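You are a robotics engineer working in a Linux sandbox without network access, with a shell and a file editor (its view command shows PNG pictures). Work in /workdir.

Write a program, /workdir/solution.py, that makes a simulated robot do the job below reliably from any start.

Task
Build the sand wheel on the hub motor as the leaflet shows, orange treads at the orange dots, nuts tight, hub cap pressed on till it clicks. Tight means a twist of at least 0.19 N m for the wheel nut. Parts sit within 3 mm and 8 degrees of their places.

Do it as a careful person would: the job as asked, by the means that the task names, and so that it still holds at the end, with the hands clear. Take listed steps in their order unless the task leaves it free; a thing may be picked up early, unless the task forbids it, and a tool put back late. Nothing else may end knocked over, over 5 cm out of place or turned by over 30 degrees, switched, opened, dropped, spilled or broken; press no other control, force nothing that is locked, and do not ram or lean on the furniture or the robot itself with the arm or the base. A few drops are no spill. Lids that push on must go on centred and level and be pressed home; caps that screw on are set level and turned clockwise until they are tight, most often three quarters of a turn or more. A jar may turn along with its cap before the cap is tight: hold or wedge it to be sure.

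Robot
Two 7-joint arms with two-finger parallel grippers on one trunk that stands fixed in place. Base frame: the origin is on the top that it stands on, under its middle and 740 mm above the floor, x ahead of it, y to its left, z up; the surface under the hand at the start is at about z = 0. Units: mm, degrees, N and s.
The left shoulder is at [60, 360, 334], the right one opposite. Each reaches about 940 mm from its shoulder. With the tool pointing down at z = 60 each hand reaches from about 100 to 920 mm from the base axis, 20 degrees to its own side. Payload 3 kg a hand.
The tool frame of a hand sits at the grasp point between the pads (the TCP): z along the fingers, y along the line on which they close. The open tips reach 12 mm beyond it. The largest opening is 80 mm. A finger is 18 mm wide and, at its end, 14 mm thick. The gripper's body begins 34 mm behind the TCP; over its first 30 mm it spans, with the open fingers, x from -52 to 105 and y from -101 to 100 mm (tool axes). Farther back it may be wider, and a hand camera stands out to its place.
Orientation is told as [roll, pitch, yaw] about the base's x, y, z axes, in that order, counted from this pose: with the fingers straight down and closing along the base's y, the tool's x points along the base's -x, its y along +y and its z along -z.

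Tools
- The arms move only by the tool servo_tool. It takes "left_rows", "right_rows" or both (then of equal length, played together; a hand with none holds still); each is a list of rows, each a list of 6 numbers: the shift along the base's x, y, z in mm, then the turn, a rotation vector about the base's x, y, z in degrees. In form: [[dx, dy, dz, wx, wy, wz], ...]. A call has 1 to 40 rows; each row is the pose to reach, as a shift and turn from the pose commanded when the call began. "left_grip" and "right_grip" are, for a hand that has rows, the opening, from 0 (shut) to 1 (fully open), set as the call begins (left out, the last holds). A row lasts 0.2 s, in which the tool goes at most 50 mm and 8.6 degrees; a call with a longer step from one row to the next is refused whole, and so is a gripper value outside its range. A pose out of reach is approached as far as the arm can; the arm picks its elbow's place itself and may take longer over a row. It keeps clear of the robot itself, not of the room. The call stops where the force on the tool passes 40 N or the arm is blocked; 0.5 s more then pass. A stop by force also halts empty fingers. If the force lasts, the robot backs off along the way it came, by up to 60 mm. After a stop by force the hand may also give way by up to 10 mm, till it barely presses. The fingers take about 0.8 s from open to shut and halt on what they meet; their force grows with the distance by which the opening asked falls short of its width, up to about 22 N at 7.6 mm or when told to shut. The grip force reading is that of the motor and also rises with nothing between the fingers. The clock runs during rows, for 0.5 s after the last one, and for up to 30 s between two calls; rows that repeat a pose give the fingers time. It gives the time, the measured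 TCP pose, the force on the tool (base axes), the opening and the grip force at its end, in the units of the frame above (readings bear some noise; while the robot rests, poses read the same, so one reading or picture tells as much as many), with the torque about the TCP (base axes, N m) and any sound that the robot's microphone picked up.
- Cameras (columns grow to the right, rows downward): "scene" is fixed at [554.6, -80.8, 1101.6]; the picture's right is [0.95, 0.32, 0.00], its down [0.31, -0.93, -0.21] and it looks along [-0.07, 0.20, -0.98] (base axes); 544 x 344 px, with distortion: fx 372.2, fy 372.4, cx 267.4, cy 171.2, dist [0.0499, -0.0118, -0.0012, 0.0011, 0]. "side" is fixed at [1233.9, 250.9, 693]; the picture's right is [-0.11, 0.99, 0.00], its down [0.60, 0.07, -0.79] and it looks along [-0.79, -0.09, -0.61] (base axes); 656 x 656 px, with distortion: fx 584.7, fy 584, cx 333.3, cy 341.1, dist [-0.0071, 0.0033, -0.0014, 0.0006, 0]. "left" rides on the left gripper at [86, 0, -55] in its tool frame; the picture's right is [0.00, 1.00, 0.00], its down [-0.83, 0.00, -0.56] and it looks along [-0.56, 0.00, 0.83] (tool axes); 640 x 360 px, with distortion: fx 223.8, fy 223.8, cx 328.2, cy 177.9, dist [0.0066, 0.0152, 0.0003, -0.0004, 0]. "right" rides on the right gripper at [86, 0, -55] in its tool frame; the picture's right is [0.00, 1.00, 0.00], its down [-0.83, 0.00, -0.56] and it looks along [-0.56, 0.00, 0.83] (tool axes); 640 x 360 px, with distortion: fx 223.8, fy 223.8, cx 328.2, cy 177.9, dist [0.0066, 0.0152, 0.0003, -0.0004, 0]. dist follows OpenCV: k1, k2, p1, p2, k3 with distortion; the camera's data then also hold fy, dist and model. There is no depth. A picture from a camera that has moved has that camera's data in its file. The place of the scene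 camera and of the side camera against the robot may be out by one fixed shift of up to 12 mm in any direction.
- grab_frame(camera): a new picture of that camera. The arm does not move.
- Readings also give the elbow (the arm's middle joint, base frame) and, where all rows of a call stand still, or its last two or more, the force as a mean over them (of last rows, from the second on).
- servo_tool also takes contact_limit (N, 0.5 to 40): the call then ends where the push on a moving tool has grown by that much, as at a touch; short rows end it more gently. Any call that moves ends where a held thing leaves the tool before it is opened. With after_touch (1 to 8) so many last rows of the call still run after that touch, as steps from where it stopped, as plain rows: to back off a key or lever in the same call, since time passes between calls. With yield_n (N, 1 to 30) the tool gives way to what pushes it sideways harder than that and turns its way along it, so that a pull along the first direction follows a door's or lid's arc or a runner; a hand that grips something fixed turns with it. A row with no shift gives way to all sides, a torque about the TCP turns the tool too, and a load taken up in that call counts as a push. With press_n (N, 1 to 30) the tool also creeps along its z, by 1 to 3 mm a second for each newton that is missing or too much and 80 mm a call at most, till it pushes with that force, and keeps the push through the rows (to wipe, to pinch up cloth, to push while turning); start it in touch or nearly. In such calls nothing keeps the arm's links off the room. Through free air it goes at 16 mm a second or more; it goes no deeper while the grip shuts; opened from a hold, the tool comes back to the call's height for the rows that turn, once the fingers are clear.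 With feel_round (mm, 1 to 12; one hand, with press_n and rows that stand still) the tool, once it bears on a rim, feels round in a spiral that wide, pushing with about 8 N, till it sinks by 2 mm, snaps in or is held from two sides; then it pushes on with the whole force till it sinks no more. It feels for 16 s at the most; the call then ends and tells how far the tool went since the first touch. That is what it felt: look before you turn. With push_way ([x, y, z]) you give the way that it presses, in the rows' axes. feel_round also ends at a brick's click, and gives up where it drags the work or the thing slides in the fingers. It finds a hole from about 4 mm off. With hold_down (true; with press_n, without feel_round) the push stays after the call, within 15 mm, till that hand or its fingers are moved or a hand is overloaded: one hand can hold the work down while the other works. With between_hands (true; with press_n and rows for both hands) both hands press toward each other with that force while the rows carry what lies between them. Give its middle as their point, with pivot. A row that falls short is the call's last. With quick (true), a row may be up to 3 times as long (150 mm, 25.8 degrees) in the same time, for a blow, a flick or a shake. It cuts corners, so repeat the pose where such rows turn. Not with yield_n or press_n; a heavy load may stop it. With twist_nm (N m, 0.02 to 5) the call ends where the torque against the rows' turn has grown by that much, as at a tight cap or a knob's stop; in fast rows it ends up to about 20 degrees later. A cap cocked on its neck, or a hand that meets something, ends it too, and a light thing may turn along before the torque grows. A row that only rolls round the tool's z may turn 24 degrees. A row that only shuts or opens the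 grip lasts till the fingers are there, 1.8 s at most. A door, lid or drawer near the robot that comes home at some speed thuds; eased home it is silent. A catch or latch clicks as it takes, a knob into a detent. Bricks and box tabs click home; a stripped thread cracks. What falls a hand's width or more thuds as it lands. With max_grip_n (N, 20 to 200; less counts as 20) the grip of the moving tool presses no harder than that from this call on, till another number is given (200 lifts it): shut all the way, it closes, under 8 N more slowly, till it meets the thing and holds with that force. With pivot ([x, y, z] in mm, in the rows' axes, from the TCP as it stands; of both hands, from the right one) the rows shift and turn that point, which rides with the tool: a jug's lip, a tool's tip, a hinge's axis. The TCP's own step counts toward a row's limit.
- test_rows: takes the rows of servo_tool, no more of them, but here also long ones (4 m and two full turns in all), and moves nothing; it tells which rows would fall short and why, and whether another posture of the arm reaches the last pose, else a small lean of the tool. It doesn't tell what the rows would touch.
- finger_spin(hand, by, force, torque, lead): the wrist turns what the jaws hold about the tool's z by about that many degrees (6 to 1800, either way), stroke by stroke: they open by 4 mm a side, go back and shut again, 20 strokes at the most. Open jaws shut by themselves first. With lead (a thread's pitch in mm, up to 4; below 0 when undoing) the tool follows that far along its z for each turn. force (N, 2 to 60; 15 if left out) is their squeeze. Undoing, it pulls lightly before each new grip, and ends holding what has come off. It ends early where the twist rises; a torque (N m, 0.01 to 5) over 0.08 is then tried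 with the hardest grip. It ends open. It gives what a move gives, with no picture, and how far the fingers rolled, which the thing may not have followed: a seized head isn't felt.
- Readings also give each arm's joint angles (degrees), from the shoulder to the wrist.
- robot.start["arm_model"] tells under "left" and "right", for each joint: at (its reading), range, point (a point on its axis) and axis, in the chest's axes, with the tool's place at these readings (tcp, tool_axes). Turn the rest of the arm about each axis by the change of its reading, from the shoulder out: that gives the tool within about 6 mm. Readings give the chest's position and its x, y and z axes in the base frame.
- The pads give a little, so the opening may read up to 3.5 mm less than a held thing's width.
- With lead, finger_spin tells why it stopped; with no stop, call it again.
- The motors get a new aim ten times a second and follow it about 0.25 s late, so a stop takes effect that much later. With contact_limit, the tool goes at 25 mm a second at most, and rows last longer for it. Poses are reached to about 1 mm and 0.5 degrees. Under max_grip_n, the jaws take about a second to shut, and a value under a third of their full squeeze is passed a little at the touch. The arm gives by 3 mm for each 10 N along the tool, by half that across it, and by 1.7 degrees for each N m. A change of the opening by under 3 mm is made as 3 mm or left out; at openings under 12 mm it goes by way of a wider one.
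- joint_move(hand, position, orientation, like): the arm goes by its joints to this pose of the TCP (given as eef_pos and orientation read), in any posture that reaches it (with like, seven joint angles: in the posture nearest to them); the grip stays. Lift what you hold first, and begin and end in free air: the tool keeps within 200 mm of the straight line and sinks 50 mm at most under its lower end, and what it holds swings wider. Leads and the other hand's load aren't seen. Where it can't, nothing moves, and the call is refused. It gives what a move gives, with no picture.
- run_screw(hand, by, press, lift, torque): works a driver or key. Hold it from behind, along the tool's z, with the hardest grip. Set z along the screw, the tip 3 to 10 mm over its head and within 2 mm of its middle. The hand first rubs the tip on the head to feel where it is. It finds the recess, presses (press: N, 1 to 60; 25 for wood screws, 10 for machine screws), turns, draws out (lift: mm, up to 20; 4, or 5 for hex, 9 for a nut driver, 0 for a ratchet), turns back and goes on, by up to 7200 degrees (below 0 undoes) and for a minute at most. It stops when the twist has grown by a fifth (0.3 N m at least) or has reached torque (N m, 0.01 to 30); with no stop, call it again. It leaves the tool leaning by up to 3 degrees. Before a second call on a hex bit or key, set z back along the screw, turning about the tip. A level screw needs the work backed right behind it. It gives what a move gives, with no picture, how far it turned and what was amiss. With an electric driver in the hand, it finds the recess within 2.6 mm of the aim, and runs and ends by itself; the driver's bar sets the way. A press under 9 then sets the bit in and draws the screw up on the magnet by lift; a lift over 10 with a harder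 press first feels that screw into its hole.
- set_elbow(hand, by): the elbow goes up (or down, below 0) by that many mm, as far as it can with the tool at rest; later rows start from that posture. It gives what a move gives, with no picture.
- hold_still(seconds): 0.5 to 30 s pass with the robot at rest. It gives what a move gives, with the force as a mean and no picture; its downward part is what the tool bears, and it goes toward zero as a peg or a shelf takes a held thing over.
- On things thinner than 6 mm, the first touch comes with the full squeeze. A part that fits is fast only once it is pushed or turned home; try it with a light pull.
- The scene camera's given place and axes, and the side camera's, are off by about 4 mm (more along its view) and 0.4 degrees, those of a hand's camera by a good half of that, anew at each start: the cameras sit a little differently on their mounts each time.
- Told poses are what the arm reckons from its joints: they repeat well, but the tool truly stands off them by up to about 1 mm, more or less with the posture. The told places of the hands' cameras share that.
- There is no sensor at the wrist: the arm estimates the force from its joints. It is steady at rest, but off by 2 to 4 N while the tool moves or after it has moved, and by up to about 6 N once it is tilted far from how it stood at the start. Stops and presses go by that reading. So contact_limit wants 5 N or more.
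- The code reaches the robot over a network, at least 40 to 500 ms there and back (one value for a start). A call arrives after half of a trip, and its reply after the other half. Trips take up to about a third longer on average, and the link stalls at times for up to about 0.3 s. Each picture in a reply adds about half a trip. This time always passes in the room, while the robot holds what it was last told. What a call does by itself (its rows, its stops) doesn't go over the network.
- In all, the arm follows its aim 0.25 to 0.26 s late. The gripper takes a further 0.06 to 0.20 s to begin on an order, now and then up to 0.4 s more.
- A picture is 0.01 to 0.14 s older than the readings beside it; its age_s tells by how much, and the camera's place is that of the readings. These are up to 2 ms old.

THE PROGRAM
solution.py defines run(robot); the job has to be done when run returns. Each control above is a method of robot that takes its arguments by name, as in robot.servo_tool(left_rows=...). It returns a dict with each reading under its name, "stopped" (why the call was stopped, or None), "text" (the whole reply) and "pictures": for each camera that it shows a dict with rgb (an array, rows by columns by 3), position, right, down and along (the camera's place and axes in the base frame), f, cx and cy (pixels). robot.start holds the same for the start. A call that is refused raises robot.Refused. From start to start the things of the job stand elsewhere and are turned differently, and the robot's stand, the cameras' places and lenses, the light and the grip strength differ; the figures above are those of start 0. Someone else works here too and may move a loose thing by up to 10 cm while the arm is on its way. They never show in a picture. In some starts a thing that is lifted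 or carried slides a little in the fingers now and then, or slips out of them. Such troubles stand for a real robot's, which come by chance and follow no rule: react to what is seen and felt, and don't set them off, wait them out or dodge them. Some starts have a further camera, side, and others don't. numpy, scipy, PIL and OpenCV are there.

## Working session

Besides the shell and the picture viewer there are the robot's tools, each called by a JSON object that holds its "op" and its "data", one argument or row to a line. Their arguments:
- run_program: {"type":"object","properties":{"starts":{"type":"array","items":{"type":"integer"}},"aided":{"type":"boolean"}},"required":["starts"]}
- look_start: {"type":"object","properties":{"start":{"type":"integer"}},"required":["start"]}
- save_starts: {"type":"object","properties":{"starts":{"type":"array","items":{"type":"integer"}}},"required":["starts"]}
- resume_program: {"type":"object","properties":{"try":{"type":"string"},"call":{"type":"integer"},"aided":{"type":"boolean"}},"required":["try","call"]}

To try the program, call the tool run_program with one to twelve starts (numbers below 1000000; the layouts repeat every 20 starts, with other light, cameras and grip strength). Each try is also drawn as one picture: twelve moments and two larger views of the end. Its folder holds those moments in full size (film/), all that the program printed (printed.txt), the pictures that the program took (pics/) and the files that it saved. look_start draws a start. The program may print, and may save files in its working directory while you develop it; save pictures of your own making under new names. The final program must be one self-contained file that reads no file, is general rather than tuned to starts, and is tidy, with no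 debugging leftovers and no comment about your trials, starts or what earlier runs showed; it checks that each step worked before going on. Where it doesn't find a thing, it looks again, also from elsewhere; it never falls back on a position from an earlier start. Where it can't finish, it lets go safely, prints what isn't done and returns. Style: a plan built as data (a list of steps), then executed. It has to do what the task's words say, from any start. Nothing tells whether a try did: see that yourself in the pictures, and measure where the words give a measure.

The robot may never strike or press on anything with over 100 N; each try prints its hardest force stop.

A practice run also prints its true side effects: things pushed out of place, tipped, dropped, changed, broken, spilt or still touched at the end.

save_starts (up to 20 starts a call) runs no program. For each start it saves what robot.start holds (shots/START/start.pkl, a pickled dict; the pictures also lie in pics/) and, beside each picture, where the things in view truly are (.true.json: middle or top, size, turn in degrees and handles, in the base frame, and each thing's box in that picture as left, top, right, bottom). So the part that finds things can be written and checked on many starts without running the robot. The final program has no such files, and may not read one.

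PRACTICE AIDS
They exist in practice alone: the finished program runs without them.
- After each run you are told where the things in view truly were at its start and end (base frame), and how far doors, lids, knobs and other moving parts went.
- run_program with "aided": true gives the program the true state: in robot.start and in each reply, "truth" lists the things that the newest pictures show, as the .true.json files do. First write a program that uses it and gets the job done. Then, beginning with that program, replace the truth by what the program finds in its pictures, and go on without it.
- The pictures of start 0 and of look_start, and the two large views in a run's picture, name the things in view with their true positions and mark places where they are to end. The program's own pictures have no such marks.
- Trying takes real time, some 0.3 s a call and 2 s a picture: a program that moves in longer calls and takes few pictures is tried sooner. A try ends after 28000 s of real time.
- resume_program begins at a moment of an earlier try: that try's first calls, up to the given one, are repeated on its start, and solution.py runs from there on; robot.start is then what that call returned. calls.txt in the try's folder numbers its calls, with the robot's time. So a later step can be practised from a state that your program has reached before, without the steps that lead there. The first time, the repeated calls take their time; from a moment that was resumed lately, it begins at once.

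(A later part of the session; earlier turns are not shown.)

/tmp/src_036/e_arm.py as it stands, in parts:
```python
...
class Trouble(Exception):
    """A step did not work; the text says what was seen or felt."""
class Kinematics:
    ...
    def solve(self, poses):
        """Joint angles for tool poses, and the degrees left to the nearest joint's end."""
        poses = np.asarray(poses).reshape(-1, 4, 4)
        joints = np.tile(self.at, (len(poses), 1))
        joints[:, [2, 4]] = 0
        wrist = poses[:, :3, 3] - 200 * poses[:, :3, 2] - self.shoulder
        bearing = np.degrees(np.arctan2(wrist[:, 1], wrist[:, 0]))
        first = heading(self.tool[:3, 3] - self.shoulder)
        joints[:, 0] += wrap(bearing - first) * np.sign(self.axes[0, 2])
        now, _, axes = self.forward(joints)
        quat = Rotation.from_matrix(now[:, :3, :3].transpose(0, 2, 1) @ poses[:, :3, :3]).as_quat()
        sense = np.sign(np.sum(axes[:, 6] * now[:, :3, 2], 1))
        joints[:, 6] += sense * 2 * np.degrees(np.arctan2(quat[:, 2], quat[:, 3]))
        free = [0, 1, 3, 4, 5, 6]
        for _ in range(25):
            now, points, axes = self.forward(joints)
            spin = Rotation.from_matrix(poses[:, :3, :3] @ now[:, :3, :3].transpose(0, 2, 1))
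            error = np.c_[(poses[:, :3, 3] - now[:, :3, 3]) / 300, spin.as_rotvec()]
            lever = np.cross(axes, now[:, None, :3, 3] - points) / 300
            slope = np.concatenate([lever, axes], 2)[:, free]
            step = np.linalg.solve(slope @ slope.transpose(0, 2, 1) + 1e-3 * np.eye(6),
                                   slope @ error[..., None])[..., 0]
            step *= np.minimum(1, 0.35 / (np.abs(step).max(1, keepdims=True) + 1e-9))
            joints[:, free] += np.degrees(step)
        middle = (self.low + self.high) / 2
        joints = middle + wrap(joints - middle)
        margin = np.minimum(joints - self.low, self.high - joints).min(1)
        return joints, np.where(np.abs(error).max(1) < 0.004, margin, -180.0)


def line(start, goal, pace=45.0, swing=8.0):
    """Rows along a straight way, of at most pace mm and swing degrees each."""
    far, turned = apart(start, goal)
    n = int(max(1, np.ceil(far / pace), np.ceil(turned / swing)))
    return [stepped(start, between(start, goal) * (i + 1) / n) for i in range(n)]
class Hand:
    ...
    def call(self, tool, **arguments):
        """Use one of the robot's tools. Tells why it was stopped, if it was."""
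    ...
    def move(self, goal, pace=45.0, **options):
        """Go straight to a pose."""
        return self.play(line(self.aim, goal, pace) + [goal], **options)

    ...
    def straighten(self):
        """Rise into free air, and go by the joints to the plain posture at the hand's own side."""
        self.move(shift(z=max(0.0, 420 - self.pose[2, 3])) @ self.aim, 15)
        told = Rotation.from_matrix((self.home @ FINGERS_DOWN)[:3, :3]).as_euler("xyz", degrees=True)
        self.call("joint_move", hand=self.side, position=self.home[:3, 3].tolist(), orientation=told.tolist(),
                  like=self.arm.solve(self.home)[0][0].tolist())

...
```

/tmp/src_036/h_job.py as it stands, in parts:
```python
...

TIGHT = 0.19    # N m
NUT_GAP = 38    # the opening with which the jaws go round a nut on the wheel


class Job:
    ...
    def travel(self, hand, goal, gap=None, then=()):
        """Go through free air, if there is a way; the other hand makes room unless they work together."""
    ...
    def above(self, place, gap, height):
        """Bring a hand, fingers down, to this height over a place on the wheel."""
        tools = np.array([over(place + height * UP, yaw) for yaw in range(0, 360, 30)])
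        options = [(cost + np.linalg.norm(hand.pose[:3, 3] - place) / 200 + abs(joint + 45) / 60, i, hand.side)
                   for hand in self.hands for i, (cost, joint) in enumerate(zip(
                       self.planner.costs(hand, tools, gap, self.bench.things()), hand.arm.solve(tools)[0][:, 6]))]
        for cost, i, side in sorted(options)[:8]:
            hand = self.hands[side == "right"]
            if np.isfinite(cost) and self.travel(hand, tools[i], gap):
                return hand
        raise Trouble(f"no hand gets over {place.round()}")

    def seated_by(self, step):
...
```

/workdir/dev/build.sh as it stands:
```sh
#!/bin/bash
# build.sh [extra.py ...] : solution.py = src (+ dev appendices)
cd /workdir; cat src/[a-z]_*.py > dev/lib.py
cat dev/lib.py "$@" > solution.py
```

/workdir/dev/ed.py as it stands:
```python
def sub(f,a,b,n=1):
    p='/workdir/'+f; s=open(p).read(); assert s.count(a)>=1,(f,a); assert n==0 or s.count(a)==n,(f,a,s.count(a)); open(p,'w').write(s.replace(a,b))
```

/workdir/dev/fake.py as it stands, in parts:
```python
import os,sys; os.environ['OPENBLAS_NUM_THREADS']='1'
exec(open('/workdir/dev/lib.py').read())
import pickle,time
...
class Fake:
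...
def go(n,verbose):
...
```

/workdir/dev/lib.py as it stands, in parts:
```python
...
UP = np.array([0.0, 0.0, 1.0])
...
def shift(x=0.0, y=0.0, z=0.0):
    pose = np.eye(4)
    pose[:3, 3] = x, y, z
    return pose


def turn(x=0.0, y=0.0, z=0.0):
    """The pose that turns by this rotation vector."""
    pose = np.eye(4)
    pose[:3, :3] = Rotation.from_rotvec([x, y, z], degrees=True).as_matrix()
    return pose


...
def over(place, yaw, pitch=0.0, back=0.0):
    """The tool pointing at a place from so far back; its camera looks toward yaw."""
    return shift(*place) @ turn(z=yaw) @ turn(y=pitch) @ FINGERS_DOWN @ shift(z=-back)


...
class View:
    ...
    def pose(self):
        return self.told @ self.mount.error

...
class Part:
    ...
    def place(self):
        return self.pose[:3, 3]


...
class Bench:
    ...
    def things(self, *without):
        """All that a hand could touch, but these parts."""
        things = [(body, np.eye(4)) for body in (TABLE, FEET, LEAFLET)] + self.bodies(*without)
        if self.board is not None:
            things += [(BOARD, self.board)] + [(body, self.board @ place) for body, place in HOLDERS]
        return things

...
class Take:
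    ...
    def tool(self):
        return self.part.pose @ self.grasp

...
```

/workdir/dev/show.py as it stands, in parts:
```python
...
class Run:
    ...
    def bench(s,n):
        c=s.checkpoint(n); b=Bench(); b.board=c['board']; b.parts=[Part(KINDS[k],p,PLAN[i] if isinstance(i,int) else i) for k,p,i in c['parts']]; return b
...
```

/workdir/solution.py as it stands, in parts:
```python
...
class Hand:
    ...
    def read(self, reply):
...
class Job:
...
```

```bash
cd /workdir; sed -n 198,226p runs/028_start75/log.txt | cut -c1-200; python3 - <<'EOF'
import glob,cv2,numpy as np
F=sorted(glob.glob('runs/028_start75/film/*.png')); c=[]
for f in F:
    im=cv2.resize(cv2.imread(f),(400,250)); cv2.putText(im,f.split('/')[-1],(5,20),0,0.6,(0,255,255),2); c.append(im)
cv2.imwrite('view/a.png',np.vstack([np.hstack(c[i:i+4]) for i in range(0,12,4)]))
EOF
grep -h -B12 -A3 "joint_move" runs/031_start*/log.txt | grep -E "joint_move|finger_spin|screw nut" | cut -c1-100 | head -40
```

```text
 490   841 set nut 1 on its stud [cpu 126 real 1260]
 494   858    joint_move None None
 497   863    see r  wheel nut 0.55 n1 d[-0.6 -1.1  1.1  0.6  1.8 -0. ] terr [-0.1 -0.3  0.9] tilt 2/0
 497   863    grip r wheel nut at [310. 132.  24.] w25 lean 0 gap+14 cost 1.7 spot [ 0.  0. 14.] along [ 0.  0. -1.]
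 500   870    got 24.3 off [ 0.1 -0.2 -0.1] F[0.1, -1.5, -0.1] j[ 66  31  -3 125   3  24 -40]
 503   873    see rH wheel nut 0.59 n1 d[-0.2  0.8 -1.   0.5 -0.2 -0.1] terr [-0.4  0.2 -0.5] tilt 1/0
 506   876    see rH wheel nut 0.54 n1 d[ 0.4  0.  -0.5  0.2 -0.5 -0.1] terr [-0.1  0.8 -0.5] tilt 1/1
 506   876    anchor [-0.3 -0.2  0.3  0.1  0.1  0. ]
 509   879    see rH wheel nut 0.50 n1 d[-0.1 -0.5  0.6  0.2  0.1 -0.1] terr [0.4 0.1 0.3] tilt 0/1
 509   879    anchor [-0.1 -0.2  0.3  0.2  0.1 -0. ]
 512   885    let go at [ 0.3 -0.   6.6  0.2  0.1 -0.1] F [-0.4, -0.5, 0.4]
 515   888    see r  wheel nut 0.37 n1 d[-0.4 -0.9  2.  -1.5  2.1 -0.1] terr [-0.2 -0.3  1.7] tilt 2/0
 515   888 screw nut 1 down [cpu 132 real 1316]
 518   891    see r  wheel nut 0.37 n1 d[ 0.6 -0.1 -0.5  3.  -1.4 -0.1] terr [ 0.4 -0.4  1.2] tilt 1/0
 522   949    finger_spin 780.0 None
 526   954    see r  wheel nut 0.36 n1 d[-0.1 -0.3 -2.4 -1.6  0.8 -0. ] terr [ 0.3 -0.8  0.9] tilt 1/0
 530  1012    finger_spin 780.0 None
 534  1017    see r  wheel nut 0.39 n1 d[-0.1  0.1 -2.   2.  -0.7 -0.1] terr [ 0.1 -0.7  0.9] tilt 2/0
 538  1079    finger_spin 780.0 None
 540  1080    test right right hand would fall short: row 1, 2, 3, 4, 5, 6, 7, 8, 9, 10, 11, 12, 13, 14, 15, 16, 17, 18, 19, 20 (row 1: the arm would meet the robot's body; short by 1.0 mm and 8.0 deg
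 541  1080    test right right hand would fall short: row 1, 2, 3, 4, 5, 6, 7, 8, 9, 10, 11, 12, 13, 14, 15, 16, 17, 18, 19, 20, 21 (row 1: the arm would meet the robot's body; short by 16.0 mm and 0.
 542  1080    test right right hand would fall short: row 1, 2, 3, 4, 5, 6, 7, 8, 9, 10, 11, 12, 13, 14, 15, 16, 17, 18, 19, 20, 21, 22, 23, 24, 25, 26, 27 (row 1: the arm would meet the robot's body;
 544  1087    joint_move None None
 547  1091    see r  wheel nut 0.40 n1 d[-0.1 -0.1 -1.7 -0.5  0.4 -0. ] terr [ 0.1 -0.8  1.2] tilt 2/0
 551  1108    STOP finger_spin the twist at the wrist rose to the torque asked for
 551  1108    finger_spin 2.0 the twist at the wrist rose to the torque asked for
 552  1109 set nut 2 on its stud [cpu 135 real 1798]
 555  1118    see r  wheel nut 0.62 n1 d[-0.9 -0.3 -0.4  0.   0.4 -0.1] terr [-0.1  0.4 -0.4] tilt 0/0
 555  1118    grip r wheel nut at [195. 152.  23.] w25 lean 0 gap+14 cost 1.2 spot [ 0.  0. 14.] along [ 0.  0. -1.]
 485   902    finger_spin 780.0 None
 493   964    finger_spin 780.0 None
 501  1025    STOP finger_spin the twist at the wrist rose to the torque asked for
 501  1025    finger_spin 656.0 the twist at the wrist rose to the torque asked for
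 509  1096    finger_spin 731.0 None
 515  1108    joint_move None None
 522  1132    STOP finger_spin the twist at the wrist rose to the torque asked for
 522  1132    finger_spin 41.0 the twist at the wrist rose to the torque asked for
 138   239    joint_move None None
  86   148    joint_move None None
 374   620    joint_move None None
 492   826    joint_move None None
 188   308    joint_move None None
```

View /workdir/view/a.png

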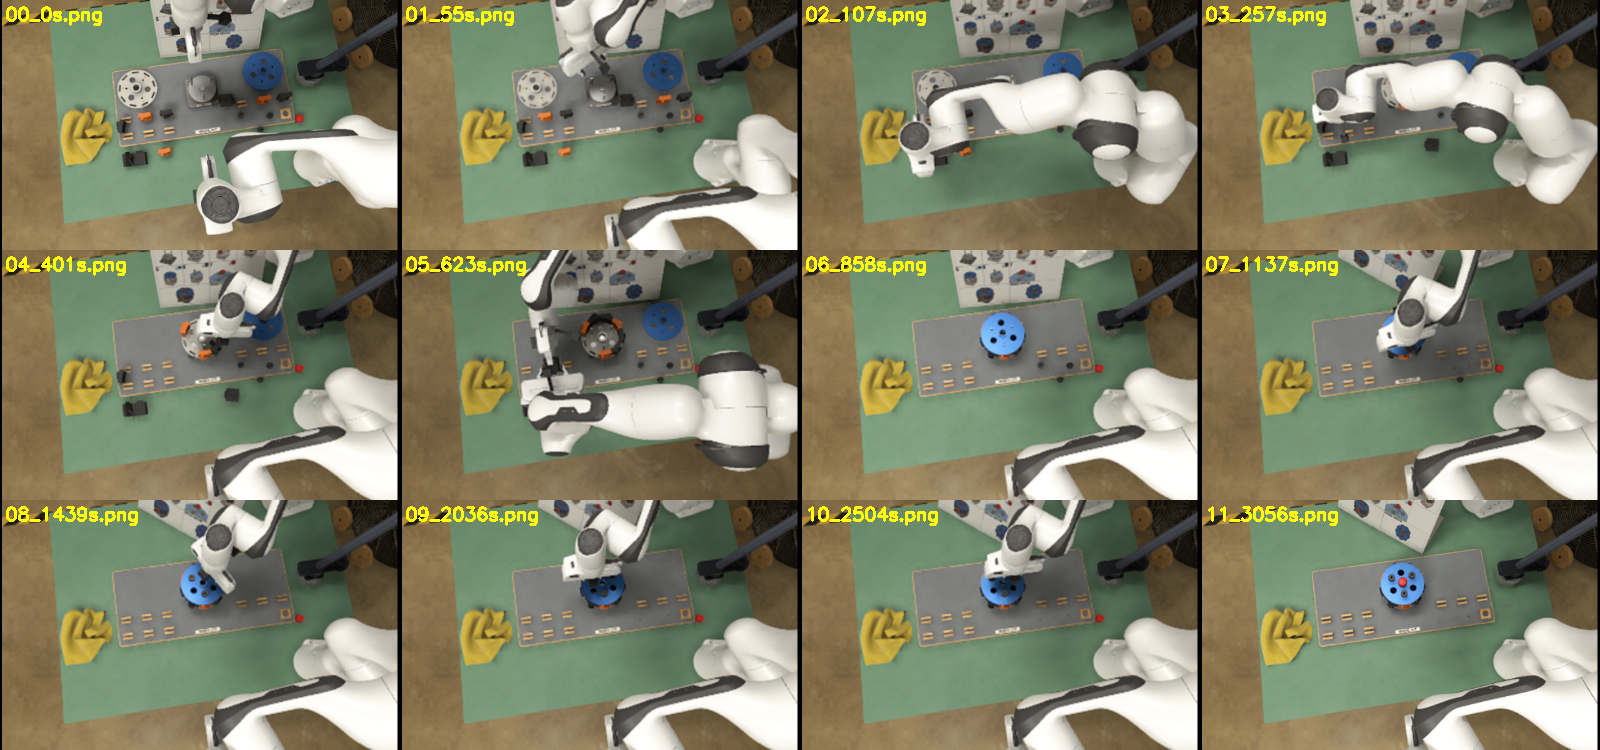

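```bash
cd /workdir; cat > /tmp/e4.py <<'EOF'
import sys; sys.path.insert(0,'/workdir/dev')
from ed import sub
sub('src/h_job.py','''        """Bring a hand, fingers down, to this height over a place on the wheel."""
        tools = np.array([over(place + height * UP, yaw) for yaw in range(0, 360, 30)])
        options = [(cost + np.linalg.norm(hand.pose[:3, 3] - place) / 200 + abs(joint + 45) / 60, i, hand.side)
                   for hand in self.hands for i, (cost, joint) in enumerate(zip(
                       self.planner.costs(hand, tools, gap, self.bench.things()), hand.arm.solve(tools)[0][:, 6]))]
        for cost, i, side in sorted(options)[:8]:
            hand = self.hands[side == "right"]
            if np.isfinite(cost) and self.travel(hand, tools[i], gap):
                return hand
        raise Trouble(f"no hand gets over {place.round()}")
''','''        """Bring a hand, fingers down and with its wrist wound back, to this height over a place on the wheel.

        The arm swings as the wrist rolls, so the left hand is tried first: it is far from the leaflet."""
        tools = np.array([over(place + height * UP, yaw) for yaw in range(0, 360, 30)])
        for hand in self.hands:
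            costs = self.planner.costs(hand, tools, gap, self.bench.things())
            costs += np.abs(hand.arm.solve(tools)[0][:, 6] - (hand.arm.high[6] - ROLL_ROOM)) / 20
            if any(np.isfinite(costs[i]) and self.travel(hand, tools[i], gap) for i in np.argsort(costs)[:3]):
                return hand
        raise Trouble(f"no hand gets over {place.round()}")
''')
sub('src/h_job.py','''TIGHT = 0.19    # N m
NUT_GAP = 38    # the opening with which the jaws go round a nut on the wheel
''','''TIGHT = 0.19        # N m
NUT_GAP = 38        # the opening with which the jaws go round a nut on the wheel
ROLL_ROOM = 250     # how far the wrist has to be able to roll on: finger_spin may make two strokes in one
''')
sub('src/e_arm.py','''        self.move(shift(z=max(0.0, 420 - self.pose[2, 3])) @ self.aim, 15)
        told =''','''        for _ in range(2):
            self.move(shift(z=max(0.0, 420 - self.pose[2, 3])) @ self.aim, 15)
            if self.pose[2, 3] > 300:
                break
            self.call("set_elbow", hand=self.side, by=150)
        else:
            raise Trouble(f"the {self.side} hand can't rise from {self.pose[:3, 3].round()}")
        told =''')
EOF
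python3 /tmp/e4.py; for r in 031 036; do echo $r; cat runs/${r}_start*/printed.txt runs/${r}_start*/log.txt 2>/dev/null | grep -o -E "the [a-z ]+ stopped [0-9]+ mm over" | sed -E 's/ [0-9]+ mm over//' | sort | uniq -c; done; grep -h -B7 "stopped .* mm over" runs/031_start*/log.txt | grep -E "see .H black|stopped|anchor" | cut -c1-150 | head -40
```

```text
031
     20 the black tread stopped
      1 the hub cap stopped
     10 the wheel nut stopped
036
     11 the black tread stopped
      1 the hub cap stopped
      1 the wheel nut stopped
 209   380    see lH black tread 0.48 n1 d[ 0.8  1.  -0.9 -2.5  1.3 -2.9] terr [-1.5 -0.1 -0. ] tilt 3/2
 212   387    see lH black tread 0.43 n1 d[ 1.   1.6 -0.3  0.2 -0.5 -0. ] terr [0.5 0.6 1.2] tilt 1/1
 212   387    anchor [ 0.3 -0.  -0.1 -0.   0.1  0.1]
 215   392    see lH black tread 0.50 n1 d[ 0.2 -0.3  0.6 -0.4  0.7 -0.1] terr [1.6 0.7 0.7] tilt 1/1
 215   392    anchor [ 0.  -0.2 -0.1 -0.   0.1  0.1]
 218   396 the black tread stopped 10 mm over its seat [cpu 119 real 985]
 280   512    see lH black tread 0.48 n1 d[ 0.4 -0.8 -0.4 -0.6  1.4 -1.7] terr [-0.4  1.   0.5] tilt 1/2
 283   515    see lH black tread 0.47 n1 d[ 0.3  0.1 -0.5 -0.1  0.1 -0.1] terr [-0.9  0.5  0.5] tilt 0/0
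 283   515    anchor [-0.1 -0.1 -0.3  0.  -0.   0.1]
 286   520    see lH black tread 0.50 n1 d[-0.7  0.6  0.8  0.2  0.2 -0. ] terr [-1.3  0.6  0.3] tilt 0/0
 286   520    anchor [-0.1 -0.5 -0.4  0.   0.   0.1]
 289   525 the black tread stopped 10 mm over its seat [cpu 129 real 1168]
 392   692    see rH black tread 0.53 n1 d[-0.3  0.9  0.2 -0.4  0.4 -1.8] terr [-1.2 -1.3  1.3] tilt 44/44
 396   697    see rH black tread 0.58 n1 d[ 0.4 -0.1  0.3  0.3 -0.1  0.2] terr [-0.8 -2.3  1.4] tilt 0/1
 396   697    anchor [ 0.8  0.4  0.1  0.   0.  -0.2]
 399   702    see rH black tread 0.54 n1 d[-0.7 -0.   0.1  0.1 -0.   0.2] terr [-0.6 -1.7  1.4] tilt 0/1
 399   702    anchor [ 0.5  0.4  0.2 -0.   0.  -0.1]
 402   707 the black tread stopped 9 mm over its seat [cpu 135 real 1394]
 596  1490    anchor [0.5 0.8 0.5 0.  0.  0. ]
 599  1493    anchor [0.4 0.7 0.7 0.  0.  0.1]
 602  1498 the wheel nut stopped 9 mm over its seat [cpu 162 real 3292]
 205   405    see lH black tread 0.51 n1 d[-0.2  1.  -1.1 -1.6  0.2 -1.2] terr [-1.  -0.3  0.8] tilt 2/2
 208   409    see lH black tread 0.53 n1 d[-0.2  0.4  0.7 -0.1 -0.1 -0.1] terr [-0.8  0.9  0.8] tilt 0/0
 208   409    anchor [ 0.7 -0.8  0.1 -0.1 -0.  -0.3]
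 211   414    see lH black tread 0.54 n1 d[-0.5  0.5 -0.2  0.   0.1  0. ] terr [-0.8  1.8  0.7] tilt 0/0
 211   414    anchor [ 0.8 -0.6 -0.2 -0.  -0.  -0.3]
 214   420 the black tread stopped 7 mm over its seat [cpu 121 real 983]
 274   539    see rH black tread 0.45 n1 d[ 0.5  0.4 -0.7 -1.2 -0.6 -0.8] terr [-0.2  0.7 -0. ] tilt 1/1
 277   544    see rH black tread 0.47 n1 d[-0.9 -0.5  0.4 -0.5  0.1 -0.3] terr [-0.1 -1.  -0.1] tilt 1/1
 277   544    anchor [ 0.1 -0.5 -0.5  0.   0.  -0. ]
 280   549    see rH black tread 0.45 n1 d[ 0.  -1.3  0.1 -0.2  0.  -0.1] terr [ 0.2 -2.   0.7] tilt 1/0
 280   549    anchor [ 0.1 -0.6 -0.5  0.1  0.  -0.1]
 283   554 the black tread stopped 10 mm over its seat [cpu 133 real 1177]
 349   676    see lH black tread 0.51 n1 d[ 0.2  0.  -1.8 -0.7 -0.3 -0.6] terr [-1.   1.6  0.1] tilt 53/53
 353   683    see lH black tread 0.32 n1 d[-1.8  1.7 -1.2  1.3  1.2 -2.3] terr [ 0.3 -0.3 -0.1] tilt 2/1
 353   683    see lH black tread 0.32 n60 d[-1.8  1.7 -1.2  1.3  1.2 -2.3] terr [ 0.3 -0.3 -0.1] tilt 2/1
 353   683    anchor [ 0.1 -0.2 -0.2  0.   0.   0.1]
 356   691    see lH black tread 0.49 n1 d[ 2.4  1.   1.3 -1.3 -1.   2.1] terr [2.4 1.5 0.9] tilt 2/2
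 356   691    anchor [ 0.1 -0.  -0.3  0.   0.   0. ]
 359   696 the black tread stopped 9 mm over its seat [cpu 142 real 1361]
```

```bash
cd /workdir; dev/build.sh; cat runs/03*/log.txt | grep -o "HEARD.*" | cut -c1-70 | sort | uniq -c; awk 'length>120{print FILENAME": "FNR": "length}' solution.py; cat > /tmp/ab.py <<'EOF'
import sys; sys.argv=sys.argv[:1]
exec(open('/workdir/dev/fake.py').read())
old=Job.above
def above(s,place,gap,height):
    h=old(s,place,gap,height); print('above',h.side,place.round(),h.arm.solve(h.pose)[0][0].round(),flush=True); return h
Job.above=above
go(int(os.environ['N']),False)
EOF
(N=10 python3 /tmp/ab.py > /tmp/f1.txt 2>&1 & N=16 python3 /tmp/ab.py > /tmp/f2.txt 2>&1; wait); cat /tmp/f1.txt /tmp/f2.txt | uniq -c | cut -c1-200
```

```text
     10 HEARD snap
      1 HEARD thud
      4 above left [488. -12. 132.] [  41.   15.    0.  123.   -0.   42. -139.]
      4 above left [450.  54. 132.] [  38.    5.    0.  138.    0.   38. -142.]
      4 above left [412. -12. 132.] [  47.    7.    0.  134.    0.   39. -133.]
      2 above left [488. -12. 132.] [  41.   15.    0.  123.   -0.   42. -139.]
      2 above left [450.  54. 132.] [  38.    5.    0.  138.    0.   38. -142.]
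      2 above left [412. -12. 132.] [  47.    7.    0.  134.    0.   39. -133.]
      1 above left [450.  10. 139.] [  42.    8.    0.  132.    0.   40. -138.]
      1 == 10: cpu 68s sim 1033s calls 459 tests 100
      1   put an orange tread in slot 7: l:w57,l0,g7,c12 TROUBLE the orange tread can't be passed on as it is held; it has to be set down and taken anew ASIDE [480. 245.  10.] t90 l:w52,l0,g14,c5 r:w5
      1   put a black tread in slot 2: r:w26,l0,g14,c1 [7s fails 0]
      1   put a black tread in slot 9: l:w52,l15,g14,c6 r:w26,l53,g14,c0 [2s fails 0]
      1   set nut 1 on its stud: r:w25,l0,g14,c2 [9s fails 0]
      1   set nut 2 on its stud: r:w25,l0,g14,c2 [6s fails 0]
      4 above left [538. -12. 132.] [  38.   20.    0.  115.    0.   45. -142.]
      4 above left [500.  54. 132.] [  35.   10.    0.  130.    0.   40. -145.]
      4 above left [462. -12. 132.] [  43.   12.    0.  127.    0.   41. -137.]
      2 above left [538. -12. 132.] [  38.   20.    0.  115.    0.   45. -142.]
      2 above left [500.  54. 132.] [  35.   10.    0.  130.    0.   40. -145.]
      2 above left [462. -12. 132.] [  43.   12.    0.  127.    0.   41. -137.]
      1 above left [500.  10. 139.] [  38.   14.    0.  124.    0.   42. -142.]
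      1 == 16: cpu 64s sim 1057s calls 472 tests 109
      1   look for the parts:  [1s fails 2]
      1   put an orange tread in slot 7: l:w52,l0,g14,c4 r:w52,l45,g14,c0 [2s fails 0]
      1   put a black tread in slot 2: r:w26,l0,g14,c1 [6s fails 0]
      1   put a black tread in slot 8: l:w52,l15,g14,c6 r:w26,l58,g14,c0 [3s fails 0]
      1   put a black tread in slot 9: l:w57,l13,g14,c6 TROUBLE the black tread can't be passed on as it is held; it has to be set down and taken anew ASIDE [740. 266.  17.] t90 l:w52,l15,g14,c4 r:w26
      1   set nut 1 on its stud: r:w25,l0,g14,c2 [9s fails 0]
```

```bash
cd /workdir; cat > /tmp/e5.py <<'EOF'
import sys; sys.path.insert(0,'/workdir/dev')
from ed import sub
sub('src/h_job.py','''            costs += np.abs(hand.arm.solve(tools)[0][:, 6] - (hand.arm.high[6] - ROLL_ROOM)) / 20
''','''            costs += np.abs(hand.arm.roll_room(tools) - ROLL_ROOM) / 20
''')
sub('src/e_arm.py','''        return joints, np.where(np.abs(error).max(1) < 0.004, margin, -180.0)
''','''        return joints, np.where(np.abs(error).max(1) < 0.004, margin, -180.0)

    def roll_room(self, poses):
        """For each tool pose, how far the wrist can roll on from it in the sense that tightens."""
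        wrist = self.solve(poses)[0][:, 6]
        return self.high[6] - wrist if self.axes[6] @ self.tool[:3, 2] > 0 else wrist - self.low[6]
''')
EOF
python3 /tmp/e5.py; dev/build.sh; cat > /tmp/ab2.py <<'EOF'
import sys; sys.argv=sys.argv[:1]
exec(open('/workdir/dev/fake.py').read())
R=Fake(10); job=Job(R)
for h in job.hands:
    print(h.side,h.arm.low,h.arm.high,h.arm.axes[6]@h.arm.tool[:3,2], h.arm.axes[0])
    for yaw in (0,30,90,180):
        t=over((488,-12,150),yaw); print('  ',yaw,h.arm.solve(t)[0][0].round(),h.arm.solve(t@turn(z=40))[0][0].round(),h.arm.roll_room(t).round())
print({k:v for k,v in R.start.items() if 'allow' in k})
EOF
python3 /tmp/ab2.py; N=10 python3 /tmp/ab.py | uniq -c | cut -c1-150
```

```text
left [-164.  -99. -164.    6. -164.  -33. -209.] [164.  99. 164. 174. 164. 179. 119.] -0.9999999999979997 [ 0.  0. -1.]
   0 [ 41.  18.   0. 124.  -0.  38.  41.] [ 41.  18.   0. 124.  -0.  38.   1.] [250.]
   30 [ 41.  18.   0. 124.  -0.  38.  71.] [ 41.  18.   0. 124.  -0.  38.  31.] [280.]
   90 [ 41.  18.   0. 124.  -0.  38. 131.] [ 41.  18.   0. 124.  -0.  38.  91.] [340.]
   180 [  41.   18.    0.  124.   -0.   38. -139.] [  41.   18.    0.  124.   -0.   38. -179.] [70.]
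right [-164.  -99. -164.    6. -164.  -33. -209.] [164.  99. 164. 174. 164. 179. 119.] 0.9999999999979997 [0. 0. 1.]
   0 [ 39.  16.   0. 127.  -0.  37.  39.] [ 39.  16.   0. 127.  -0.  37.  79.] [80.]
   30 [ 39.  16.   0. 127.  -0.  37.   9.] [ 39.  16.   0. 127.  -0.  37.  49.] [110.]
   90 [ 39.  16.   0. 127.  -0.  37. -51.] [ 39.  16.   0. 127.  -0.  37. -11.] [170.]
   180 [  39.   16.    0.  127.   -0.   37. -141.] [  39.   16.    0.  127.   -0.   37. -101.] [260.]
{}
      4 above left [488. -12. 132.] [ 41.  15.   0. 123.  -0.  42.  41.]
      4 above left [450.  54. 132.] [ 38.   5.   0. 138.   0.  38.  38.]
      4 above left [412. -12. 132.] [ 47.   7.   0. 134.   0.  39.  47.]
      2 above left [488. -12. 132.] [ 41.  15.   0. 123.  -0.  42.  41.]
      2 above left [450.  54. 132.] [ 38.   5.   0. 138.   0.  38.  38.]
      2 above left [412. -12. 132.] [ 47.   7.   0. 134.   0.  39.  47.]
      1 above left [450.  10. 139.] [ 42.   8.   0. 132.   0.  40.  42.]
      1 == 10: cpu 67s sim 1017s calls 459 tests 100
      1   put an orange tread in slot 7: l:w57,l0,g7,c12 TROUBLE the orange tread can't be passed on as it is held; it has to be set down and taken an
      1   put a black tread in slot 2: r:w26,l0,g14,c1 [7s fails 0]
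      1   put a black tread in slot 9: l:w52,l15,g14,c6 r:w26,l53,g14,c0 [2s fails 0]
      1   set nut 1 on its stud: r:w25,l0,g14,c2 [9s fails 0]
```

```bash
cd /workdir; dev/build.sh; python3 -m py_compile solution.py && rm -rf /tmp/src_047 && cp -r src /tmp/src_047 && cp solution.py dev/solution_047_clean.py; tail -3 solution.py
```

```text
    except Trouble as trouble:
        print("  trouble:", trouble)
    print("Not done:", "; ".join(step.words for step in PLAN if step not in job.done))
```

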